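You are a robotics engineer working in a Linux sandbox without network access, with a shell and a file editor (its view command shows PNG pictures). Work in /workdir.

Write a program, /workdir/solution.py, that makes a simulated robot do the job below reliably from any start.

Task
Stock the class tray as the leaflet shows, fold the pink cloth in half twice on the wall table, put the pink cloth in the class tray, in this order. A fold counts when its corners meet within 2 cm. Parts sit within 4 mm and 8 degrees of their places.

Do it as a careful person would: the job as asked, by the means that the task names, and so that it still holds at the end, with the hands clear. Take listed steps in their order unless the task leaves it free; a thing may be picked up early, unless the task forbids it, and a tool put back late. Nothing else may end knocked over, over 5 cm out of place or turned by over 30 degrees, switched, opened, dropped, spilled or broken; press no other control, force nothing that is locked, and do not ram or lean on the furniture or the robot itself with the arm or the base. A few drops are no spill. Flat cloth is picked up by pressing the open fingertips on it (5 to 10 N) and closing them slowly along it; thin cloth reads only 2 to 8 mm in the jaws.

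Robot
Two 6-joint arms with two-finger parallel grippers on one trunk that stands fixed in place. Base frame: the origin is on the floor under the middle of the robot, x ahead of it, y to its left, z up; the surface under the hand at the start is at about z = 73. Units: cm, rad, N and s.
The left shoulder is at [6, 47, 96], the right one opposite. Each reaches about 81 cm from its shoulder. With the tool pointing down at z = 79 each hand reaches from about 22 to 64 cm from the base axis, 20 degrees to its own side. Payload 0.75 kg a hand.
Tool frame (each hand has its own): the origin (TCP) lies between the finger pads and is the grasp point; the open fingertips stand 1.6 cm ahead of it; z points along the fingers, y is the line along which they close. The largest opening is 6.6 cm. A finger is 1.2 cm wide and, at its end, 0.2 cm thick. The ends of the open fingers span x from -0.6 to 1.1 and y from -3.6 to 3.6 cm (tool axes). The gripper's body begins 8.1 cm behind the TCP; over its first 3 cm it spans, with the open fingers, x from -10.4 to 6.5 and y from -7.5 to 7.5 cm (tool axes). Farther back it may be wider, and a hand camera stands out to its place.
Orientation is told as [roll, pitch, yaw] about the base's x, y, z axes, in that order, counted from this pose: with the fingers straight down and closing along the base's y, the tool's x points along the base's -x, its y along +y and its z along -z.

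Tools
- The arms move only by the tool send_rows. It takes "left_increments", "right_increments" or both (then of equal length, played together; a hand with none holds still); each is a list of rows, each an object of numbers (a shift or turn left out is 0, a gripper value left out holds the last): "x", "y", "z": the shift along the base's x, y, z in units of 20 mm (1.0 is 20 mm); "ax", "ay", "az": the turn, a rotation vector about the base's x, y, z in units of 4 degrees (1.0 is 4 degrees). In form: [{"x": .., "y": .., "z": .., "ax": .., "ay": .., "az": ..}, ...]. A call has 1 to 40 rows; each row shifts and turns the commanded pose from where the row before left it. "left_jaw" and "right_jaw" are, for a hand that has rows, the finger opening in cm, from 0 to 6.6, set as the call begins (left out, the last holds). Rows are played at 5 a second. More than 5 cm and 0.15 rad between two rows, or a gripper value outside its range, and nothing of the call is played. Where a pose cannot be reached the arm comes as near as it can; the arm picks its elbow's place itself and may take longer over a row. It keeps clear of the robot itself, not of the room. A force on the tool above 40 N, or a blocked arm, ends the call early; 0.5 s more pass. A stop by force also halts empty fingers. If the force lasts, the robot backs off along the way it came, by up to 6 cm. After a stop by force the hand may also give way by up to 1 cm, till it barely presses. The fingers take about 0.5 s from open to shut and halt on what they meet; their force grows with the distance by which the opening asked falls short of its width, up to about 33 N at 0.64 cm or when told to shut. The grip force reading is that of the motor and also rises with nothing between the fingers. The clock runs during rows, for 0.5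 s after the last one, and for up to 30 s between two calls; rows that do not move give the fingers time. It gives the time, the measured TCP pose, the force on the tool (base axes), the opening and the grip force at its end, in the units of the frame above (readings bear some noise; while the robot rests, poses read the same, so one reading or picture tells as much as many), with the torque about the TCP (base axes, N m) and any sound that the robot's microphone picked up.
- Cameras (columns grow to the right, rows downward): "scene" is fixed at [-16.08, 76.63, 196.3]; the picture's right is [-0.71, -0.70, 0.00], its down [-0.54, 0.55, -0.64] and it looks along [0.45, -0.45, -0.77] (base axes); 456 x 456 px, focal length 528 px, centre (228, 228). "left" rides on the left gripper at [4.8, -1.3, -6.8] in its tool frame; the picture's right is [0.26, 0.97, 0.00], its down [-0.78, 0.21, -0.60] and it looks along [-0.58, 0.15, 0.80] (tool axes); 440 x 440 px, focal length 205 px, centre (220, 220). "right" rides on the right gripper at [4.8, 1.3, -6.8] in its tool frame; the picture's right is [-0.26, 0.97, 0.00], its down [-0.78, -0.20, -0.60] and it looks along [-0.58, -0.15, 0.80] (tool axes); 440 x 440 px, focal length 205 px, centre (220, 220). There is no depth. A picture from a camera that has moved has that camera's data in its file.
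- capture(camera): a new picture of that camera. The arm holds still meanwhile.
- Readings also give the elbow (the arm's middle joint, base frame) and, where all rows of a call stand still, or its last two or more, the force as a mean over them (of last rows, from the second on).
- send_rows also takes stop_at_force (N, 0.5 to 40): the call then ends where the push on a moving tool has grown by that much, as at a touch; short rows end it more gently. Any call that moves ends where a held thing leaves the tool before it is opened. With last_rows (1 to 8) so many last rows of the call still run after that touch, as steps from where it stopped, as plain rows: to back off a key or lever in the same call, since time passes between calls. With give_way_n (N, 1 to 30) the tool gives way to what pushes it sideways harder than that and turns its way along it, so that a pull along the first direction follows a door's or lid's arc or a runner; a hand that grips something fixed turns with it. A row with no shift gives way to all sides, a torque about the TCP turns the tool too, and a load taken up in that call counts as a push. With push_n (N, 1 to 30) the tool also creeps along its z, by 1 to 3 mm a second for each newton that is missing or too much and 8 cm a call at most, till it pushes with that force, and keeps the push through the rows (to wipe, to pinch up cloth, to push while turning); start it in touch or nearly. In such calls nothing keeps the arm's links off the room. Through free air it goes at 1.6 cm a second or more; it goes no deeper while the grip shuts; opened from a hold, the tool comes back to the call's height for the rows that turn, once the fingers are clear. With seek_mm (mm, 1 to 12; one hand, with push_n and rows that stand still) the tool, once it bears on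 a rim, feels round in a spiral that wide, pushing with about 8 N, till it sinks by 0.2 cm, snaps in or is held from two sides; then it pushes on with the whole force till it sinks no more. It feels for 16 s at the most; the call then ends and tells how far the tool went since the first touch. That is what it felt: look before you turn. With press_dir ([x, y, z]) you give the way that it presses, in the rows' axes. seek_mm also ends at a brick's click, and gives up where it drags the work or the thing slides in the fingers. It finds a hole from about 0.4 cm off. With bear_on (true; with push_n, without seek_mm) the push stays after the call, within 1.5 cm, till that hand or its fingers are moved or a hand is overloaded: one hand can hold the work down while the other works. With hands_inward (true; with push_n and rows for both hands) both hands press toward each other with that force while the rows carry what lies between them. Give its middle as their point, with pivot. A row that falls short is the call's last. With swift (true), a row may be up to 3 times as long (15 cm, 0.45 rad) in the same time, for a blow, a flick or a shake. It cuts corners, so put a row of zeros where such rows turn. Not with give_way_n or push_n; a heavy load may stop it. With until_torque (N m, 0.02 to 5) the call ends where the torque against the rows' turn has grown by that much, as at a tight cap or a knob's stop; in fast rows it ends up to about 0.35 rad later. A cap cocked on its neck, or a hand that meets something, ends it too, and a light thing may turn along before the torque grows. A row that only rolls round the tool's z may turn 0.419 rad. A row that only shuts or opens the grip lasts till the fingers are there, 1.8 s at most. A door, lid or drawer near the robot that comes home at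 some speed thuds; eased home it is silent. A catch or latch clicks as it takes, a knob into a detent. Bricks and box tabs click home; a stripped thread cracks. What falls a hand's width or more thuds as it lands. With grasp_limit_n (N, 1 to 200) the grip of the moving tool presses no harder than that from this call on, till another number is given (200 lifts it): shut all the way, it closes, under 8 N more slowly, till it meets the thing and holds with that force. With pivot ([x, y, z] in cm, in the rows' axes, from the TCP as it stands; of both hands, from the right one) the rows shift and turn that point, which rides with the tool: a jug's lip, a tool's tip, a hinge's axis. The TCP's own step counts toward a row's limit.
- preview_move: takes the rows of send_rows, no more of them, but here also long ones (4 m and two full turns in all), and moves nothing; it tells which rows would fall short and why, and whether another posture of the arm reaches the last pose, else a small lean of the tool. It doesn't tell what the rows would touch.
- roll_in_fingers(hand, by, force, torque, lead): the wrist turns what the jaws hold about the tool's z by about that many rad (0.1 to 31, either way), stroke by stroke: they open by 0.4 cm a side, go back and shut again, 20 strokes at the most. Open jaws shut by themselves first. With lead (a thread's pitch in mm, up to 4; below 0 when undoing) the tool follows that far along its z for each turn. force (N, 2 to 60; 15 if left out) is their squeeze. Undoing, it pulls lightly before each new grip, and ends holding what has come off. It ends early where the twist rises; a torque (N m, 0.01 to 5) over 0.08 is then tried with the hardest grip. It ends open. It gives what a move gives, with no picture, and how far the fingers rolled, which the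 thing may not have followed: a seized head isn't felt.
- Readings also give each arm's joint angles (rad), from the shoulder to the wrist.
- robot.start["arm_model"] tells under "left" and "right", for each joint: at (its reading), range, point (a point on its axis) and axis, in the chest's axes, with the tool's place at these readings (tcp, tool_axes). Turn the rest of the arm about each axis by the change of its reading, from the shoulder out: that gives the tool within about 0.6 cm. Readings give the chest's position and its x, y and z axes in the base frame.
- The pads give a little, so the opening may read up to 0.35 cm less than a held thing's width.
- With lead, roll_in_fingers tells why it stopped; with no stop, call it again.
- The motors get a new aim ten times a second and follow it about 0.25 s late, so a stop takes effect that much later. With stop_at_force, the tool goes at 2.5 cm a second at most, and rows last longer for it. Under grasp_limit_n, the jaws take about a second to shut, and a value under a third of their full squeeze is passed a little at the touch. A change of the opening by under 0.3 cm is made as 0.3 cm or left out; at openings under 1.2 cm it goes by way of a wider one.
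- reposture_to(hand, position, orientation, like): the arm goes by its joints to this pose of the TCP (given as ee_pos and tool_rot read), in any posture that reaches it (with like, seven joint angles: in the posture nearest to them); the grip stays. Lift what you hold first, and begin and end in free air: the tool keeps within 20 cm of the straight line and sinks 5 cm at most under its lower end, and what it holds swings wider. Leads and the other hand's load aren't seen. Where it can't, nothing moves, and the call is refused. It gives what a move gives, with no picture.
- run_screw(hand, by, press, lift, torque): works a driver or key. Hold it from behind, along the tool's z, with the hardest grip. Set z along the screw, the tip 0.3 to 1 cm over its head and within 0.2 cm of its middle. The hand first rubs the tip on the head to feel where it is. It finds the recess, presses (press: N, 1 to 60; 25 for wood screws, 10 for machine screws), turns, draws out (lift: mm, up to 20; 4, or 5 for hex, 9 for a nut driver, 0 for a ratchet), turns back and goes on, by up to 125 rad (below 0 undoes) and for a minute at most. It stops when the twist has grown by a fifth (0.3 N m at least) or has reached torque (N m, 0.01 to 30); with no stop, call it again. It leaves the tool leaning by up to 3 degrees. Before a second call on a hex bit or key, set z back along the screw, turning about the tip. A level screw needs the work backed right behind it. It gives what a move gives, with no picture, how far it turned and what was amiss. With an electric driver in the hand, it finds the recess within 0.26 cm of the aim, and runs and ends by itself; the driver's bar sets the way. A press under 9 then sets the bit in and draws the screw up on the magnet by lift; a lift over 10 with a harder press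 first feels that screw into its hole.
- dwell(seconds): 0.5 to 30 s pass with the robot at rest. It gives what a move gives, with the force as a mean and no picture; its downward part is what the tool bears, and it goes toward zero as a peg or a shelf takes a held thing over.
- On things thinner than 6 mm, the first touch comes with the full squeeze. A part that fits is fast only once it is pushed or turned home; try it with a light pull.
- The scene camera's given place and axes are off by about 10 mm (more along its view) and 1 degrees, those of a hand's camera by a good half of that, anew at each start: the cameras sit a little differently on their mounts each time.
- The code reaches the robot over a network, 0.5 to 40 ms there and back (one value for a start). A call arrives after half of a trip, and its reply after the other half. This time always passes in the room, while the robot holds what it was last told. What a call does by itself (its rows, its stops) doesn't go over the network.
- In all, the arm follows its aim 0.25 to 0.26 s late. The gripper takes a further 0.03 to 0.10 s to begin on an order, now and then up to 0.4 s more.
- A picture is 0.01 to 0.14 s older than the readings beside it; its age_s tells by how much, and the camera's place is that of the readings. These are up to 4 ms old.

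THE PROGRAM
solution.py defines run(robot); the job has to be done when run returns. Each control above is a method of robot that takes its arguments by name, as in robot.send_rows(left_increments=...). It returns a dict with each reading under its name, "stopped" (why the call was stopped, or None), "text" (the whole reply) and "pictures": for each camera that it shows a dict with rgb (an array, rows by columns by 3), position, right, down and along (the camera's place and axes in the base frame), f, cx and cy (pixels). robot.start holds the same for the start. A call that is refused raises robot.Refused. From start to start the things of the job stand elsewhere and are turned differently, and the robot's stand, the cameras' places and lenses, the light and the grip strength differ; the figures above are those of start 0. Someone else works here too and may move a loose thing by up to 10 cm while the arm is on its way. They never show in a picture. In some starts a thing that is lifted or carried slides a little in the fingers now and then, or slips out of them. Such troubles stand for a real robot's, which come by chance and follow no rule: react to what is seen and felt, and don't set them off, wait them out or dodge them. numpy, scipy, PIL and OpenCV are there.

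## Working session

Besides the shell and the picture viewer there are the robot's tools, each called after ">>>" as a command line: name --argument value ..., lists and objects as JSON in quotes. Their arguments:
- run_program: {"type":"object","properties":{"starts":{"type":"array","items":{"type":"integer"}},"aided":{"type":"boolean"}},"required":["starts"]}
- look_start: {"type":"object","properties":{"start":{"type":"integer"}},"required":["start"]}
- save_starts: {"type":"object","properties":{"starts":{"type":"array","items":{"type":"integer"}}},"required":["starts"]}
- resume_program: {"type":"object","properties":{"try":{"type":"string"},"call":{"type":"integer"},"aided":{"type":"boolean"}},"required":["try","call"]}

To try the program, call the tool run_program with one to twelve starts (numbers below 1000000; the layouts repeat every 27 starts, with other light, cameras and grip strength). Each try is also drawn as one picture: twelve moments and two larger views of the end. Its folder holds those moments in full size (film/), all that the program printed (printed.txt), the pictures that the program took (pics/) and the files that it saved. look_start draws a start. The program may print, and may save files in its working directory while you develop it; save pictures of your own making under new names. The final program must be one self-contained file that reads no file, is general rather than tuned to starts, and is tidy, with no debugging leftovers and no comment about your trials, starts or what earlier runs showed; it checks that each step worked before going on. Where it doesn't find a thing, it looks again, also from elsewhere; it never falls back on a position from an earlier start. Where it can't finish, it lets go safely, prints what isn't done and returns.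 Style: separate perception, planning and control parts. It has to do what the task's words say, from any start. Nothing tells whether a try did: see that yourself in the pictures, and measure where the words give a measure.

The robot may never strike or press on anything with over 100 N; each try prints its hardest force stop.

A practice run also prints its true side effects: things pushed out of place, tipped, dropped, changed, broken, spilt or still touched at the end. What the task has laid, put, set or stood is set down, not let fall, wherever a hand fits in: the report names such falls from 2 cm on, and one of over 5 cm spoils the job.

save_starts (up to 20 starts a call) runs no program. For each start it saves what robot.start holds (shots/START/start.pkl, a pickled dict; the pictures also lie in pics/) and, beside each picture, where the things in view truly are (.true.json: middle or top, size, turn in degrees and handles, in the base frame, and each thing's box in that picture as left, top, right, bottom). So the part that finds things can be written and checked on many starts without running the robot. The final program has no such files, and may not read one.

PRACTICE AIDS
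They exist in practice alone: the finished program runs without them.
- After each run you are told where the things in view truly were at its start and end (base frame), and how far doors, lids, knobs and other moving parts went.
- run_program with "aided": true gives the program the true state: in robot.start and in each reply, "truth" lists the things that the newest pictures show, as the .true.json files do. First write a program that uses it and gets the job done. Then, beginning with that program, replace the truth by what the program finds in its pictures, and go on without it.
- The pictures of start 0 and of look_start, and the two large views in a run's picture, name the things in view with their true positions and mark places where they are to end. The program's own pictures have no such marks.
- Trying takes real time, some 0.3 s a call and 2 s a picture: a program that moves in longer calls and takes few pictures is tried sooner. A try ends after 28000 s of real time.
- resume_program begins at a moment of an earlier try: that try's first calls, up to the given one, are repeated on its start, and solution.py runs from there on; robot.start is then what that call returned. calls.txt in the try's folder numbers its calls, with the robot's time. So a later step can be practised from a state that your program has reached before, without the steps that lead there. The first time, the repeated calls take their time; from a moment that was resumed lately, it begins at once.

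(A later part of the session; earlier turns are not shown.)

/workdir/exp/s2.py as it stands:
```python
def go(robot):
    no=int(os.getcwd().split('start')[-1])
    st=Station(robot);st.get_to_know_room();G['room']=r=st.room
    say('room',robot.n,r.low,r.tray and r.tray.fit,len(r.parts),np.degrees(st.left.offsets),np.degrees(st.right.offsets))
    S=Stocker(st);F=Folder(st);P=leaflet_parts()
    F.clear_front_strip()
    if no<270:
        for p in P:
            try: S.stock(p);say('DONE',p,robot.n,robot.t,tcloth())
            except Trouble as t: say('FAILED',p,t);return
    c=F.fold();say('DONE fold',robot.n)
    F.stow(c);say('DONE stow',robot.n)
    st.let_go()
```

```bash
cd /workdir && wc -l src/*.py exp/dbg.py exp/s2.py && cat src/a_head.py
```

```text
   218 src/a_head.py
   168 src/b_view.py
   127 src/c_cloth.py
   316 src/d_parts.py
   196 src/e_room.py
   243 src/h_plan.py
   141 src/i_fold.py
   229 src/m_arm.py
   168 src/p_job.py
   258 src/q_stock.py
   186 src/r_fold.py
    61 exp/dbg.py
    13 exp/s2.py
  2324 total
"""Stock the class tray as the leaflet shows, fold the pink cloth twice and lay it in the tray.

Units are cm and rad in the robot's base frame. The file has five parts: geometry, perception,
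planning, control and the job itself.
"""
from collections import namedtuple
from contextlib import suppress
from copy import copy
from dataclasses import dataclass, field, replace
from functools import lru_cache
from itertools import product
from math import acos, atan2, ceil, cos, degrees, hypot, pi, radians, sin

import cv2
import numpy as np
from numpy.linalg import norm
from scipy.ndimage import map_coordinates
from scipy.optimize import least_squares, linear_sum_assignment
from scipy.spatial.transform import Rotation

TABLE_Z = 73.0
UP = np.array([0.0, 0.0, 1.0])
PAD = np.array([0.29, 0.0, 0.9])  # the middle of the finger pads in the tool's frame
TIP = np.array([0.29, 0.0, 1.6])  # the point between the fingertips


class Trouble(Exception):
    """A step did not work."""


# ======================================================================================
# Geometry
# ======================================================================================

def rot(vector):
    return cv2.Rodrigues(np.asarray(vector, float))[0]


def rot_vector(matrix):
    return Rotation.from_matrix(matrix).as_rotvec()


def rot_y(angle):
    return np.array([[cos(angle), 0, sin(angle)], [0, 1, 0], [-sin(angle), 0, cos(angle)]])


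def rot_z(angle):
    return np.array([[cos(angle), -sin(angle), 0], [sin(angle), cos(angle), 0], [0, 0, 1]])


def unit(vectors):
    return vectors / np.maximum(norm(vectors, axis=-1, keepdims=True), 1e-9)


def wrap(angle):
    return (angle + pi) % (2 * pi) - pi


def heading(angle):
    return np.array([cos(angle), sin(angle), 0.0])


def bearing(vector):
    return atan2(vector[1], vector[0])


def angle_between(a, b):
    return acos(np.clip(unit(a) @ unit(b), -1, 1))


class Pose:
    """A place p with axes R (columns). `a @ b` chains poses, `a(points)` maps points."""

    def __init__(self, p, R=np.eye(3)):
        self.p, self.R = np.array(p, float), np.array(R, float)

    def __matmul__(self, other):
        return Pose(self(other.p), self.R @ other.R)

    def __call__(self, points):
        return np.asarray(points, float) @ self.R.T + self.p

    def local(self, points):
        return (np.asarray(points, float) - self.p) @ self.R

    def inverse(self):
        return Pose(-self.p @ self.R, self.R.T)

    def shifted(self, shift):
        return Pose(self.p + shift, self.R)

    def turned(self, vector, about=None):
        about = self.p if about is None else about
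        turn = rot(vector)
        return Pose(about + turn @ (self.p - about), turn @ self.R)

    def toward(self, other, share):
        turn = rot(rot_vector(other.R @ self.R.T) * share)
        return Pose(self.p + (other.p - self.p) * share, turn @ self.R)

    def gap(self, other):
        return norm(other.p - self.p), norm(rot_vector(other.R @ self.R.T))


def tool_axes(azimuth, lean=0.0, roll=0.0):
    """Fingers down, leaning outward by `lean` toward `azimuth` and rolled about themselves."""
    return rot_z(azimuth) @ rot_y(pi - lean) @ rot_z(-roll)


class Kinematics:
    """One arm: waist, shoulder, elbow and a three-joint wrist."""

    UPPER_ARM, FOREARM, HAND = (5.955, 30.0), 30.0, 19.97
    LOW = np.array([-3.0, -1.78, 0.06, -3.0, -1.8, -3.0])
    HIGH = np.array([3.0, 1.2, 3.07, 3.0, 2.16, 3.0])

    def __init__(self, side):
        self.sign = 1 if side == "right" else -1
        self.shoulder = np.array([6.0, -47.0 * self.sign, 96.0])

    def joints(self, q):
        """The elbow, the wrist and the tool's pose."""
        upper = rot_z(self.sign * q[0]) @ rot_y(q[1])
        lower = upper @ rot_y(q[2])
        hand = lower @ rot_z(self.sign * q[3]) @ rot_y(q[4]) @ rot_z(self.sign * q[5])
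        elbow = self.shoulder + upper @ [self.UPPER_ARM[0], 0, self.UPPER_ARM[1]]
        wrist = elbow + lower[:, 2] * self.FOREARM
        return elbow, wrist, Pose(wrist + hand[:, 2] * self.HAND, hand)

    def forward(self, q):
        return self.joints(q)[2]

    def wrist_range(self, pose):
        return norm(pose.p - self.HAND * pose.R[:, 2] - self.shoulder)

    def inverse(self, pose, near=None):
        """The elbow-up joint angles of a pose; beyond reach, those of the stretched arm."""
        w = pose.p - self.HAND * pose.R[:, 2] - self.shoulder
        upper, bend = hypot(*self.UPPER_ARM), atan2(*self.UPPER_ARM)
        span = np.clip(norm(w), 5.0, upper + self.FOREARM - 1e-3)
        inner = acos((upper ** 2 + span ** 2 - self.FOREARM ** 2) / (2 * upper * span))
        q1 = atan2(hypot(w[0], w[1]), w[2]) - inner - bend
        q2 = acos((span ** 2 - upper ** 2 - self.FOREARM ** 2) / (2 * upper * self.FOREARM)) + bend
        m = (rot_z(bearing(w)) @ rot_y(q1 + q2)).T @ pose.R
        q3, q4, q5 = atan2(m[1, 2], m[0, 2]), acos(np.clip(m[2, 2], -1, 1)), atan2(m[2, 1], -m[2, 0])
        signs = np.array([self.sign, 1, 1, self.sign, 1, self.sign])
        both = signs * wrap(np.array([[bearing(w), q1, q2, q3, q4, q5],
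                                      [bearing(w), q1, q2, q3 + pi, -q4, q5 + pi]]))
        if near is None:
            return both[0]
        return both[np.argmin(norm(both - near, axis=1))]

    def nudge(self, q, point, target, joints):
        """Small turns of three joints that bring a point of the tool to a target; if these can't, the first three."""
        here, turns = self.forward(q)(point), np.zeros(6)
        levers = np.array([(self.forward(q + 1e-4 * joint)(point) - here) / 1e-4 for joint in np.eye(6)])
        if np.linalg.svd(levers[joints])[1][-1] < 6:
            joints = [0, 1, 2]
        for _ in range(2):
            turns[joints] += np.linalg.lstsq(levers[joints].T, target - self.forward(q + turns)(point), rcond=0.03)[0]
        return turns

    def reaches(self, pose, spare=1.0):
        q = self.inverse(pose)
        within = (q > self.LOW).all() and (q < self.HIGH).all()
        return within and self.wrist_range(pose) < hypot(*self.UPPER_ARM) + self.FOREARM - spare

    def weight_torques(self, q):
        """Rough torques (N m) of the arm's own weight about the shoulder and the elbow."""
        elbow, wrist, tool = self.joints(q)
        out = heading(self.sign * q[0])
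        masses = ((0.7 * elbow + 0.3 * self.shoulder, 0.8), (0.35 * elbow + 0.65 * wrist, 0.73),
                  (0.55 * wrist + 0.45 * tool.p, 0.72))
        return np.array([sum(0.0981 * m * (p - joint) @ out for p, m in masses[first:])
                         for first, joint in enumerate((self.shoulder, elbow))])


class Box:
    def __init__(self, pose, low, high):
        self.pose = Pose(pose((np.array(low) + high) / 2), pose.R)
        self.half = (np.array(high) - low) / 2
        self.centre, self.size = self.pose.p, norm(self.half)

    def distance(self, points):
        beyond = abs(self.pose.local(points)) - self.half
        return norm(np.maximum(beyond, 0), axis=-1) + np.minimum(beyond.max(-1), 0)


class Cylinder:
    def __init__(self, base, axis, radius, low, high, bore=-9.0):
        self.centre, self.axis, self.half = base + axis * (low + high) / 2, axis, (high - low) / 2
        self.radius, self.bore, self.size = radius, bore, hypot(radius, self.half)

    def distance(self, points):
        offsets = points - self.centre
        along = offsets @ self.axis
        off_axis = np.sqrt(np.maximum((offsets ** 2).sum(-1) - along ** 2, 0))
        side, end = np.maximum(off_axis - self.radius, self.bore - off_axis), abs(along) - self.half
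        return np.hypot(np.maximum(side, 0), np.maximum(end, 0)) + np.minimum(np.maximum(side, end), 0)


def circle(count):
    angles = np.arange(count) * 2 * pi / count
    return np.c_[np.cos(angles), np.sin(angles), np.zeros(count)]


def across(axis):
    """Two directions square to the axis and to each other."""
    first = unit(np.cross(axis, [1, 0, 0] if abs(axis[0]) < 0.7 else [0, 1, 0]))
    return np.array([first, np.cross(axis, first)])


def inset(points, corners):
    """How far points lie inside the anticlockwise corners."""
    inward = np.cross(UP, unit(np.roll(corners, -1, 0) - corners))
    return ((points[:, None] - corners) * inward).sum(2).min(1)
```

```bash
cd /workdir && cat src/i_fold.py src/r_fold.py
```

```text
# ======================================================================================
# Planning: the cloth
# ======================================================================================

AHEAD, LEFT = np.eye(3)[:2]
PINCH_INSET, PINCH_TUCK = 2.2, 3.0  # how far inside its edge the cloth is pinched, and how much goes into the jaws
CORNER_SWING, CORNER_INSET = radians(3.0), 2.0


def tip_pose(kinematics, point, axes, toward=None, tip=TIP):
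    """The fingertips at a point, leaning as far as the arm needs: toward the given way, else away from the shoulder."""
    toward = heading(bearing(point - kinematics.shoulder)) if toward is None else toward
    for lean in np.radians(np.arange(70)):
        leaning = rot(np.cross(toward, UP) * lean) @ axes
        pose = Pose(point - leaning @ tip, leaning)
        if kinematics.wrist_range(pose) < 59.0 and kinematics.inverse(pose)[1] < 1.17:
            break
    return pose


def keyed(keys, count):
    """So many steps along straight lines through the keys, the first key left out."""
    shares = np.linspace(0, len(keys) - 1, count + 1)[1:]
    return np.array([np.interp(shares, np.arange(len(keys)), column) for column in np.transpose(keys)]).T


def plan_slide(kinematics, room):
    """For each hand, where to press on a far corner of the cloth and how far to slide it back."""
    slides = []
    for arm, near, far in zip(kinematics, room.cloth[[3, 0]], room.cloth[[2, 1]]):
        point = far + 5.5 * unit(room.cloth.mean(0) - far)
        shift = max(room.low[0] + 6.8 - near[0], 0.0) * AHEAD
        slides.append((tip_pose(arm, point + shift, tool_axes(bearing(point - arm.shoulder))).shifted(-shift), shift))
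    return slides


def plan_pinches(kinematics, corners):
    """Both hands on the line that halves the cloth, closing across it, their cameras to the left."""
    ends = (corners[2] + corners[3]) / 2, (corners[0] + corners[1]) / 2
    along = unit(ends[1] - ends[0])
    return [tip_pose(arm, end + PINCH_INSET * inward, tool_axes(bearing(along)), inward)
            for arm, end, inward in zip(kinematics, ends, (along, -along))]


def fold_line(room):
    """The middle of the first crease: near the robot, and with the cloth's right end close to the tray."""
    width, tray = cloth_size(room.cloth)[1], room.tray
    x = max(room.low[0] + 5.0, 35.5)
    rim = max(tray.pose.p[1] + (x + depth - tray.pose.p[0]) * tray.pose.R[1, 0] / tray.pose.R[0, 0] for depth in (0, 11))
    rim += tray.WIDTH
    return np.array([x, rim + np.clip(22.0 - width - rim, 0.0, 3.5) + width / 2, CLOTH_Z])


def plan_first_fold(kinematics, pinches, hang, end):
    """Three pairs of paths: lift the cloth until it hangs double, carry it back, and lay it toward the robot."""
    tips = [pinch(TIP) for pinch in pinches]
    middle, half, sweep = np.mean(tips, 0), (tips[0] - tips[1]) / 2, 6 + (hang - 2.9) / 0.8
    turn = pi / 2 - bearing(half)
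    lifted, top = middle + (hang + 3) * UP, end + sweep * AHEAD + (hang + 2) * UP

    def poses(centre, squared, laid):
        arm_left = rot_z(turn * squared) @ (half - 0.25 * unit(half))
        axes = [pinch.toward(Pose(pinch.p, tool_axes(-pi / 2)), squared).R for pinch in pinches]
        return (tip_pose(kinematics[0], centre + arm_left, rot(-LEFT * radians(35) * laid) @ axes[0], AHEAD),
                tip_pose(kinematics[1], centre - arm_left + 0.7 * UP, axes[1], AHEAD))

    shares = (1 - np.cos(np.linspace(0, pi, max(8, int(norm(top - lifted) / 1.2))))) / 2
    stages = ([poses(middle + z * UP, 0, 0) for z in np.linspace(6, hang + 3, 8)],
              [poses(lifted + s * (top - lifted), s, 0) for s in np.r_[shares, np.ones(5)]],
              [poses(end + (1 - s) * sweep * AHEAD + np.interp(s * sweep, [0, 6, sweep], [hang + 0.8, hang - 1.6, 1.3]) * UP, 1, s)
               for s in np.linspace(0, 1, 25)])
    return [list(zip(*stage)) for stage in stages]


class SecondFold:
    """Paths for laying the strip's right end on its left end; places count from the strip's far left corner.

    The right hand swings the creased corner over until the open corners hang before the left hand;
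    the left hand takes them, and both lay that end down.
    """

    def __init__(self, kinematics, corner, hang):
        self.kinematics, self.hang = kinematics, hang
        self.origin = np.r_[corner[:2], TABLE_Z]

    def left(self, point, lean, roll):
        axes = tool_axes(-pi / 2, radians(lean), pi - radians(roll))
        return tip_pose(self.kinematics[0], self.origin + point, axes)

    def right(self, point, turn, tilt, lean):
        axes = rot(AHEAD * radians(lean)) @ rot_y(-radians(tilt)) @ tool_axes(radians(turn))
        return tip_pose(self.kinematics[1], self.origin + point, axes)

    def waiting(self):
        return self.left([-6, 8, 11], 65, 0)

    def swing(self, start):
        keys = [(*(start(TIP) - self.origin), -90, 0, 0), (-8, -30, 7, -90, 0, 0), (-4, -27, 12, -60, 0, 0),
                (-2, -21, 16, 0, 0, 10), (-3, -14, 18, 50, 0, 20), (-7, -9, 19, 90, 0, 35)]
        return [self.right(key[:3], *key[3:]) for key in keyed(keys, 30)]

    def open_corner(self, holding):
        """Where the open corners hang from the right hand: nearly straight on along its fingers."""
        swing = atan2(holding.R[1, 2], -holding.R[2, 2]) + CORNER_SWING
        return holding(TIP) - self.origin + [1.0, 0, 0] + (self.hang + 0.25) * np.array([0, sin(swing), -cos(swing)])

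    def grip(self, holding):
        corner = self.open_corner(holding)
        return corner + [0, -PINCH_INSET - 0.4, 0.78 * CORNER_INSET]

    def spread_and_lay(self, grip, holding):
        """Two pairs of paths: turn the held edge level, then lay it on the strip's left end."""
        edge = holding(TIP) - self.origin - grip
        span, high, shares = norm(edge) - 0.3, np.array([-2.0, -10, 13]), np.linspace(0, 1, 15)[1:]
        keys = keyed([(*grip, 65, 0), (*((grip + high) / 2 + [1.5, 0, -1]), 60, 45), (*high, 55, 90)], 14)
        ways = unit(np.outer(np.cos(shares * pi / 2), unit(edge)) - np.outer(np.sin(shares * pi / 2), AHEAD))
        spread = ([self.left(key[:3], *key[3:]) for key in keys],
                  [self.right(key[:3] + span * way, 90, 20 * s, 35 + 10 * s) for key, way, s in zip(keys, ways, shares)])
        end = np.array([-CORNER_INSET - 0.3, -PINCH_INSET - 0.1, 1.7])
        points = keyed([high, (end[0], end[1] - 4, 9), (end[0], end[1] - 1, 4.5), end], 14)
        lay = ([self.left(point, 55 - 5 * s, 90) for point, s in zip(points, shares)],
               [self.right(point + [-span, 0, 0.7 * s], 90, 20, 45) for point, s in zip(points, shares)])
        return spread, lay


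def scooping_pose(kinematics, point, yaw, tilt, opening=0.0):
    """The right hand with its fingers slanting to the left, the lower fingertip at the point."""
    axes = rot(heading(yaw) * radians(tilt)) @ tool_axes(yaw)
    return tip_pose(kinematics, point, axes, tip=TIP - [0, opening / 2, 0])


def plan_stowing(kinematics, room, spine):
    """The path on which the right hand draws the packet by its spine over the tray's rim and lays it down."""
    tray = room.tray
    yaw = wrap(2 * bearing(tray.pose.R[:, 0])) / 2
    middle, left = tray.pose([tray.COMPARTMENT, 0, 0]), heading(yaw + pi / 2)
    outside = min((spine - middle) @ left - 1, tray.WIDTH + 6)
    points = [spine + 5.5 * UP - left] + [middle + v * left + z * UP for v, z in ((outside, 6), (4, 6), (-7, 5.5), (-6.5, 1.7))]
    return [scooping_pose(kinematics, point, yaw, 45) for point in points]


# ======================================================================================
# The job: the cloth
# ======================================================================================

class Folder:
    """Shifts the cloth, folds it twice and lays it in the tray."""

    def __init__(self, station):
        self.station, self.room = station, station.room
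        self.left, self.right = self.arms = station.arms
        self.kinematics = [arm.kinematics for arm in self.arms]
        self.size = cloth_size(self.room.cloth)
        self.hang = self.size[0] / 2 - PINCH_TUCK

    def touch_down(self, poses, opening, force):
        """Bring both hands down on the cloth until they press on it."""
        for arm, pose in zip(self.arms, poses):
            self.station.travel(arm, pose.shifted(-7 * arm.kinematics.sign * LEFT), jaw=opening)
        glide(self.arms, [pose.shifted(3 * UP) for pose in poses], 2.5)
        glide(self.arms, [pose.shifted(0.4 * UP) for pose in poses], 1.0)
        press({arm: [{}] * 4 for arm in self.arms}, force)

    def lift_off(self, height):
        glide(self.arms, [arm.pose.shifted(height * UP) for arm in self.arms], 1.0)

    def clear_front_strip(self):
        """Slide the open cloth back until a spool has room in front of it."""
        for _ in range(3):
            say('strip', *bare_spot(self.room), tcloth())  #D
            if bare_spot(self.room)[1] > 5.8:
                return
            poses, shifts = zip(*plan_slide(self.kinematics, self.room))
            self.touch_down(poses, 0.0, 4)
            say('  pressed', [(a.pose.p - p.p, a.force[2].item()) for a, p in zip(self.arms, poses)], shifts)  #D
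            press({arm: [{"x": shift[0] / ROW_SHIFT / 8}] * 8 + [{}] for arm, shift in zip(self.arms, shifts)}, 4)
            say('  slid', [(a.pose.p - p.p, a.force[2].item()) for a, p in zip(self.arms, poses)])  #D
            self.lift_off(4)
            self.station.look_for_cloth()

    @staticmethod
    def holds_cloth(arm):
        return 0.05 < arm.width < 0.5

    def pinch(self):
        """Pinch up both ends of the line that halves the cloth; gives the hands' poses there."""
        for _ in range(4):
            self.station.look_for_cloth()
            poses = plan_pinches(self.kinematics, self.room.cloth)
            self.touch_down(poses, 6.6, 6)
            for _ in range(2):
                press({arm: levelling_rows(arm) for arm in self.arms}, 6)
            press({arm: [{}] * 12 for arm in self.arms}, 6, jaw=0.0, grasp_limit_n=6)
            play({arm: [{}] * 3 for arm in self.arms}, 0.0, grasp_limit_n=200)
            say('  grab', [(a.pose.p - p.p, a.width, round(degrees(acos(-p.R[2, 2])))) for a, p in zip(self.arms, poses)])  #D
            self.lift_off(3)
            glide(self.arms, [pose.shifted(5 * UP) for pose in poses], 1.0)
            say('  lifted', [a.width for a in self.arms])  #D
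            if all(map(self.holds_cloth, self.arms)):
                return poses
            say('TROUBLE pinch')  #D
            glide(self.arms, [pose.shifted(1.0 * UP) for pose in poses], 1.0)
            play({arm: [{}] * 4 for arm in self.arms}, 6.6)
            self.lift_off(6)
        raise Trouble("the cloth could not be pinched up")

    def lead(self, paths):
        done = move_together(self.arms, paths)
        say('  led', [(a.pose.p - p[-1].p, a.width) for a, p in zip(self.arms, paths)])  #D
        if not done or not all(map(self.holds_cloth, self.arms)):
            raise Trouble("the cloth slipped out of the fingers")

    @staticmethod
    def withdraw(arm, opening, shift):
        """Open the fingers and draw them out of the cloth."""
        arm.jaws(opening, 3)
        arm.move(arm.pose.shifted(shift), step=1.0)
        arm.move(arm.pose.shifted(8 * UP), step=2.0)

    def first_fold(self):
        """Halve the cloth from front to back; the right hand keeps its hold. Gives the far left corner."""
        end = fold_line(self.room)
        for paths in plan_first_fold(self.kinematics, self.pinch(), self.hang, end):
            self.lead(paths)
        self.withdraw(self.left, 2.5, [-3.5, 0, 0.3])
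        views, left_end = [], end + [4, self.size[1] / 2, 0]
        for aside in ((-6, 3, 20), (2, 1, 21), (-10, 6, 17)):
            point = left_end + aside
            self.station.go(self.left, tip_pose(self.left.kinematics, point, tool_axes(bearing(point - self.left.kinematics.shoulder))), jaw=6.6)
            views.append(self.left.look())
            far, near = find_cloth(views)[2:]
            dbgcloth('strip', np.array([far, near]))  #D
            if len(views) > 1 and abs(norm(far - near) - self.size[0] / 2) < 1.5:
                return far
        raise Trouble("the first fold did not come out even")

    def take_open_corners(self, plan):
        """Grip the hanging corners with the left hand; gives the place of that grip."""
        for deeper in (0.0, 1.2, 2.4):
            grip = plan.grip(self.right.pose) - deeper * LEFT
            self.left.move(plan.left(grip + [0, 6, 2.5], 65, 0), jaw=6.6)
            self.left.look(); dbghang('hang', plan, self.right, self.left)  #D
            self.left.move(plan.left(grip, 65, 0), step=1.0)
            self.left.jaws(0.0, 6)
            self.left.look(); dbghang('grip', plan, self.right, self.left)  #D
            if self.holds_cloth(self.left):
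                return grip
        raise Trouble("the left hand could not take the cloth's corners")

    def second_fold(self, corner):
        plan = SecondFold(self.kinematics, corner, self.hang)
        self.station.go(self.left, plan.waiting())
        if not self.right.move(*plan.swing(self.right.pose)) or not self.holds_cloth(self.right):
            raise Trouble("the cloth slipped out of the fingers")
        self.right.jaws(0.0, 4)
        grip = self.take_open_corners(plan)
        for paths in plan.spread_and_lay(grip, self.right.pose):
            self.lead(paths)
            self.left.look(); dbghang('led', plan, self.right, self.left)  #D
        self.withdraw(self.right, 2.5, [-3.5, 0, 1.0])
        self.station.go(self.right, self.right.pose.shifted(-12 * LEFT))
        self.left.look(); dbghang('right off', plan, self.right, self.left)  #D
        self.withdraw(self.left, 1.5, [0, 3.5, 0.8])
        self.left.look(); dbghang('done', plan, self.right, self.left)  #D
        return corner - np.r_[self.size / 4, 0]

    def find_packet(self, near):
        """The corners of the twice folded cloth, which should lie near this point."""
        views = []
        for pose in looks_round(self.right.kinematics, self.room, near):
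            self.station.travel(self.right, pose, jaw=6.6)
            views.append(self.right.look())
            corners = find_cloth(views)
            dbgcloth('packet', corners)  #D
            if len(views) > 1 and not np.isnan(corners).any():
                return corners
        raise Trouble("the folded cloth is nowhere to be seen")

    def fold(self):
        """Gives the corners of the packet."""
        corners = self.find_packet(self.second_fold(self.first_fold()))
        say('packet size', cloth_size(corners) - self.size / 2)  #D
        if abs(cloth_size(corners) - self.size / 2).max() > 2.5:
            raise Trouble("the second fold did not come out even")
        return corners

    def close_on_spine(self, point, yaw, tilt, openings):
        """Work the upper finger while the lower one stays where it is."""
        for opening in openings:
            self.right.move(scooping_pose(self.right.kinematics, point, yaw, tilt, opening), step=1.0, jaw=opening)

    def scoop(self, corners):
        """Slip a finger under the packet's spine and grip it; gives the place of the grip."""
        arm, yaw = self.right, bearing(corners[1] - corners[0])
        spine, inward = (corners[0] + corners[1]) / 2, heading(yaw + pi / 2)
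        before, under = (scooping_pose(arm.kinematics, spine + v * inward, yaw, 35, 6.6) for v in (-1.5, 2.2))
        self.station.travel(arm, before, jaw=6.6)
        arm.move(before.shifted(2.5 * UP), step=2.0)
        arm.move(before, step=1.0)
        say('  low', arm.pose.p - before.p, arm.force)  #D
        arm.move(under, step=0.6)
        say('  under', arm.pose.p - under.p, arm.force); arm.look(); dbgcloth('under', corners)  #D
        grip = spine + 2.2 * inward + 0.5 * UP
        self.close_on_spine(grip, yaw, 35, (4.5, 2.5, 1.2, 0.0))
        arm.jaws(0.0, 3)
        say('  spine', arm.width)  #D
        return grip

    def stow(self, corners):
        arm, tray = self.right, self.room.tray
        for _ in range(3):
            grip = self.scoop(corners)
            if arm.width > 0.05:
                break
            self.withdraw(arm, 3.0, [0, -3.5, 0.5])
            corners = self.find_packet(grip + 6 * LEFT)
        path = plan_stowing(arm.kinematics, self.room, grip)
        if not arm.move(*path, step=1.2) or arm.width < 0.05:
            raise Trouble("the cloth slipped out of the fingers")
        arm.look(); dbgcloth('in tray', corners)  #D
        yaw = wrap(2 * bearing(tray.pose.R[:, 0])) / 2
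        self.close_on_spine(path[-1](TIP), yaw, 45, (1.5, 3.0))
        arm.move(arm.pose.shifted(2.5 * UP - 3.5 * heading(yaw + pi / 2)), step=1.0)
        corners = self.find_packet(tray.pose([tray.COMPARTMENT, 0, 0]))
        say('stowed', tray.pose.local(corners)[:, :2].ravel())  #D
```

```bash
cd /workdir && cat src/m_arm.py
```

```text
# ======================================================================================
# Control
# ======================================================================================

TOOL_DOWN = np.diag([-1.0, 1.0, -1.0])
ROW_SHIFT, ROW_TURN = 2.0, radians(4.0)
WAIST, SHOULDER, ELBOW, WRIST = 0, 1, 2, 4


class Lag:
    """How far each soft joint trails its command, learnt while the arm works."""

    FRICTION = np.radians([0.15, 0.6, 0.3, 0.25, 0.3, 0.3])
    PER_TORQUE = np.radians([0.0, 0.06, 0.04, 0.0, 0.0, 0.0])
    SAG = np.radians([0.0, -0.13, -0.12, 0.0, 0.0, 0.0])

    def __init__(self, kinematics):
        self.kinematics = kinematics
        prior = np.stack([np.zeros(6), self.SAG, self.FRICTION, self.PER_TORQUE], 1)
        self.normal = np.tile(np.diag([0.1, 10.0, 0.5, 30.0]), (6, 1, 1))
        self.moment = np.einsum("jab,jb->ja", self.normal, prior)
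        self.weights = prior
        self.recent = np.zeros((2, 6))

    def features(self, q, way):
        load = np.r_[0, self.kinematics.weight_torques(q), 0, 0, 0]
        return np.stack([np.ones(6), load, way, way * abs(load)], 1)

    def expected(self, q, way):
        return (self.features(q, way) * self.weights).sum(1) + (self.recent * [1 - way, 1 + way]).sum(0) / 2

    def learn(self, q, way, lag, moved):
        x = self.features(q, way) * moved[:, None]
        self.normal += x[:, :, None] * x[:, None, :]
        self.moment += x * lag[:, None]
        self.weights = np.linalg.solve(self.normal, self.moment[..., None])[..., 0]
        self.recent *= ~moved
        self.correct(way * moved, lag - self.expected(q, way))

    def correct(self, way, miss):
        """Allow for what the joints have just fallen short by, until they next turn far."""
        self.recent += 0.55 * np.clip(miss, -0.01, 0.01) * [way < 0, way > 0]


class Arm:
    """Moves one hand to true poses, allowing for joint friction and joint offsets."""

    def __init__(self, robot, side):
        self.robot, self.side = robot, side
        self.kinematics = Kinematics(side)
        self.camera = HandCamera(self.kinematics)
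        self.lag = Lag(self.kinematics)
        self.offsets = np.zeros(6)
        self.way, self.turned_at = np.zeros(6), np.zeros(6)
        self.take(robot.start)
        self.aim = self.q.copy()
        self.aim_known = False
        self.load = self.other = None

    def take(self, reply):
        turn = Rotation.from_euler("xyz", reply[self.side + "_tool_rot"]).as_matrix()
        self.read = Pose(reply[self.side + "_ee_pos"], turn @ TOOL_DOWN)
        self.q = self.kinematics.inverse(self.read, np.delete(reply[self.side + "_joint angles"], 2))
        self.width = reply[self.side + "_width"]
        self.force = np.array(reply[self.side + "_contact_force"])
        self.reply = reply

    @property
    def pose(self):
        return self.kinematics.forward(self.q + self.offsets)

    def angles(self, pose, near=None):
        """The joint readings at which the tool truly has this pose."""
        return self.kinematics.inverse(pose, (self.q if near is None else near) + self.offsets) - self.offsets

    def jump(self, pose):
        """Go to a pose through free air by the joints; the command is exactly known afterwards."""
        q = self.kinematics.inverse(pose) - self.offsets
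        self.way = np.sign(q - self.q)
        aim = q + self.lag.expected(q, self.way)
        goal = self.kinematics.forward(aim)
        orientation = Rotation.from_matrix(goal.R @ TOOL_DOWN).as_euler("xyz")
        self.take(self.robot.reposture_to(hand=self.side, position=goal.p.tolist(), orientation=orientation.tolist(),
                                          like=np.insert(aim, 2, 0.0).tolist()))
        self.aim, self.aim_known = aim, True

    def renew_aim(self):
        """In free air, set a command that was only reckoned."""
        if not self.aim_known and self.q[WRIST] > 0.2:
            with suppress(self.robot.Refused):
                self.jump(self.pose)

    def trace(self, poses, step):
        """Joint angles along straight lines through the poses, easing out at the end."""
        here, q, angles = self.pose, self.q, []
        for pose in poses:
            shift, turn = here.gap(pose)
            count = max(1, ceil(shift / step), ceil(turn / (0.035 * step)))
            for share in np.arange(1, count + 1) / count:
                q = self.angles(here.toward(pose, share), q)
                angles.append(q)
            here = pose
        before = angles[-2] if len(angles) > 1 else self.q
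        if abs(q - before).max() > 0.02:
            angles.insert(-1, 0.25 * before + 0.75 * q)
        return angles

    def aims(self, angles, least=radians(0.1)):
        """Commands that lead each joint by its friction in the way that it turns."""
        aims, last, self.turned_at = [], self.q, self.q
        for q in angles:
            turning = abs(q - last) > least
            way = np.where(turning, np.sign(q - last), self.way)
            self.turned_at = np.where(way != self.way, last, self.turned_at)
            self.way, last = way, np.where(turning, q, last)
            aims.append(q + self.lag.expected(q, self.way))
        return aims

    def rows(self, aims):
        rows, here = [], self.kinematics.forward(self.aim)
        for aim in aims:
            pose = self.kinematics.forward(aim)
            shift, turn = here.gap(pose)
            count = max(1, ceil(shift / 4.8), ceil(turn / 0.145))
            values = np.r_[(pose.p - here.p) / ROW_SHIFT, rot_vector(pose.R @ here.R.T) / ROW_TURN] / count
            rows += [dict(zip(("x", "y", "z", "ax", "ay", "az"), values.tolist()))] * count
            here = pose
        self.aim = aims[-1]
        return rows

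    def guess_aim(self, friction=1.0):
        """Reckon the command from the readings after a call has changed it by itself."""
        self.aim = self.q + friction * self.lag.expected(self.q, self.way)
        self.aim_known = False

    def review(self):
        """Learn from the joints that have just slid: their lag if the command is known, else the command."""
        slid = (self.q - self.turned_at) * self.way
        if abs(self.aim - self.q - self.lag.expected(self.q, self.way)).max() > radians(3.0):
            say('  LOST AIM', self.side, np.degrees(self.aim - self.q), self.q)  #D
            self.guess_aim()
        elif self.aim_known:
            self.lag.learn(self.q, self.way, self.aim - self.q, slid > radians(1.0))
        else:
            self.aim = np.where(slid > radians(0.6), self.q + self.lag.expected(self.q, self.way), self.aim)

    def move(self, *poses, step=3.0, **options):
        return follow({self: self.trace(poses, step)}, **options)

    def turns_to(self, point, target, joints):
        return self.kinematics.nudge(self.q + self.offsets, point, target, joints)

    def turn(self, *turns, free=True):
        """Turn some joints a little from where they are; the others rest in the middle of their friction."""
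        angles, self.way = [self.q + turn for turn in turns], np.zeros(6)
        if play({self: self.rows(self.aims(angles, radians(0.025)))}) and free:
            self.lag.correct(self.way, angles[-1] - self.q)

    def nudge(self, point, target):
        """Correct the place of a point of the tool without the shoulder, which sticks the most."""
        self.turn(self.turns_to(point, target, [WAIST, ELBOW, WRIST]))

    def jaws(self, width, rows=2, **options):
        """Work the fingers while no joint leans on its friction, so that the hand keeps still."""
        self.way = np.zeros(6)
        play({self: self.rows([self.q + self.lag.expected(self.q, self.way)] * rows)}, width, **options)

    def picture(self):
        return self.robot.capture(camera=self.side)["pictures"][self.side]

    def look(self):
        return self.camera.view(self.picture(), self.q, self.offsets, self.width)


def play(rows, jaw=None, **options):
    """Send each arm its rows; false if the robot stopped, which sets both arms' commands to where they are."""
    first_arm, count = next(iter(rows)), max(map(len, rows.values()))
    for first in range(0, count, 40):
        call = {arm.side + "_increments": (own + [{}] * (count - len(own)))[first:first + 40] for arm, own in rows.items()}
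        call.update({arm.side + "_jaw": float(jaw) for arm in rows if jaw is not None})
        reply = first_arm.robot.send_rows(**call, **options)
        for arm in (first_arm, first_arm.other):
            arm.take(reply)
            if reply["stopped"]:
                arm.guess_aim(0.0)
        if reply["stopped"]:
            return False
    return True


def follow(angles, **options):
    """Lead each arm through its list of joint angles."""
    done = play({arm: arm.rows(arm.aims(own)) for arm, own in angles.items()}, **options)
    for arm in angles if done else ():
        arm.review()
    return done


def move_together(arms, paths, **options):
    """Move both hands along paths with equally many close poses."""
    angles = {arm: [arm.q] for arm in arms}
    for arm, path in zip(arms, paths):
        for pose in path:
            angles[arm].append(arm.angles(pose, angles[arm][-1]))
    return follow({arm: own[1:] for arm, own in angles.items()}, **options)


def glide(arms, goals, step=1.5, **options):
    """Move both hands straight to their goals."""
    gaps = np.array([arm.pose.gap(goal) for arm, goal in zip(arms, goals)])
    count = max(2, ceil((gaps / (step, 0.08)).max()))
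    shares = np.arange(1, count + 1) / count
    return move_together(arms, [[arm.pose.toward(goal, share) for share in shares] for arm, goal in zip(arms, goals)], **options)


def press(rows, force, **options):
    """Play rows while the fingertips press down on the table."""
    play(rows, push_n=force, press_dir=[0, 0, -1], **options)
    for arm in rows:
        arm.guess_aim(0.0)


def levelling_rows(arm):
    """Rows that bring two open fingertips to the same height."""
    closing = arm.pose.R[:, 1]
    turn = unit(np.cross(UP, closing)) * np.clip(2 * closing[2], -0.03, 0.03) / ROW_TURN
    return [{"ax": turn[0], "ay": turn[1]}, {}, {}]
```

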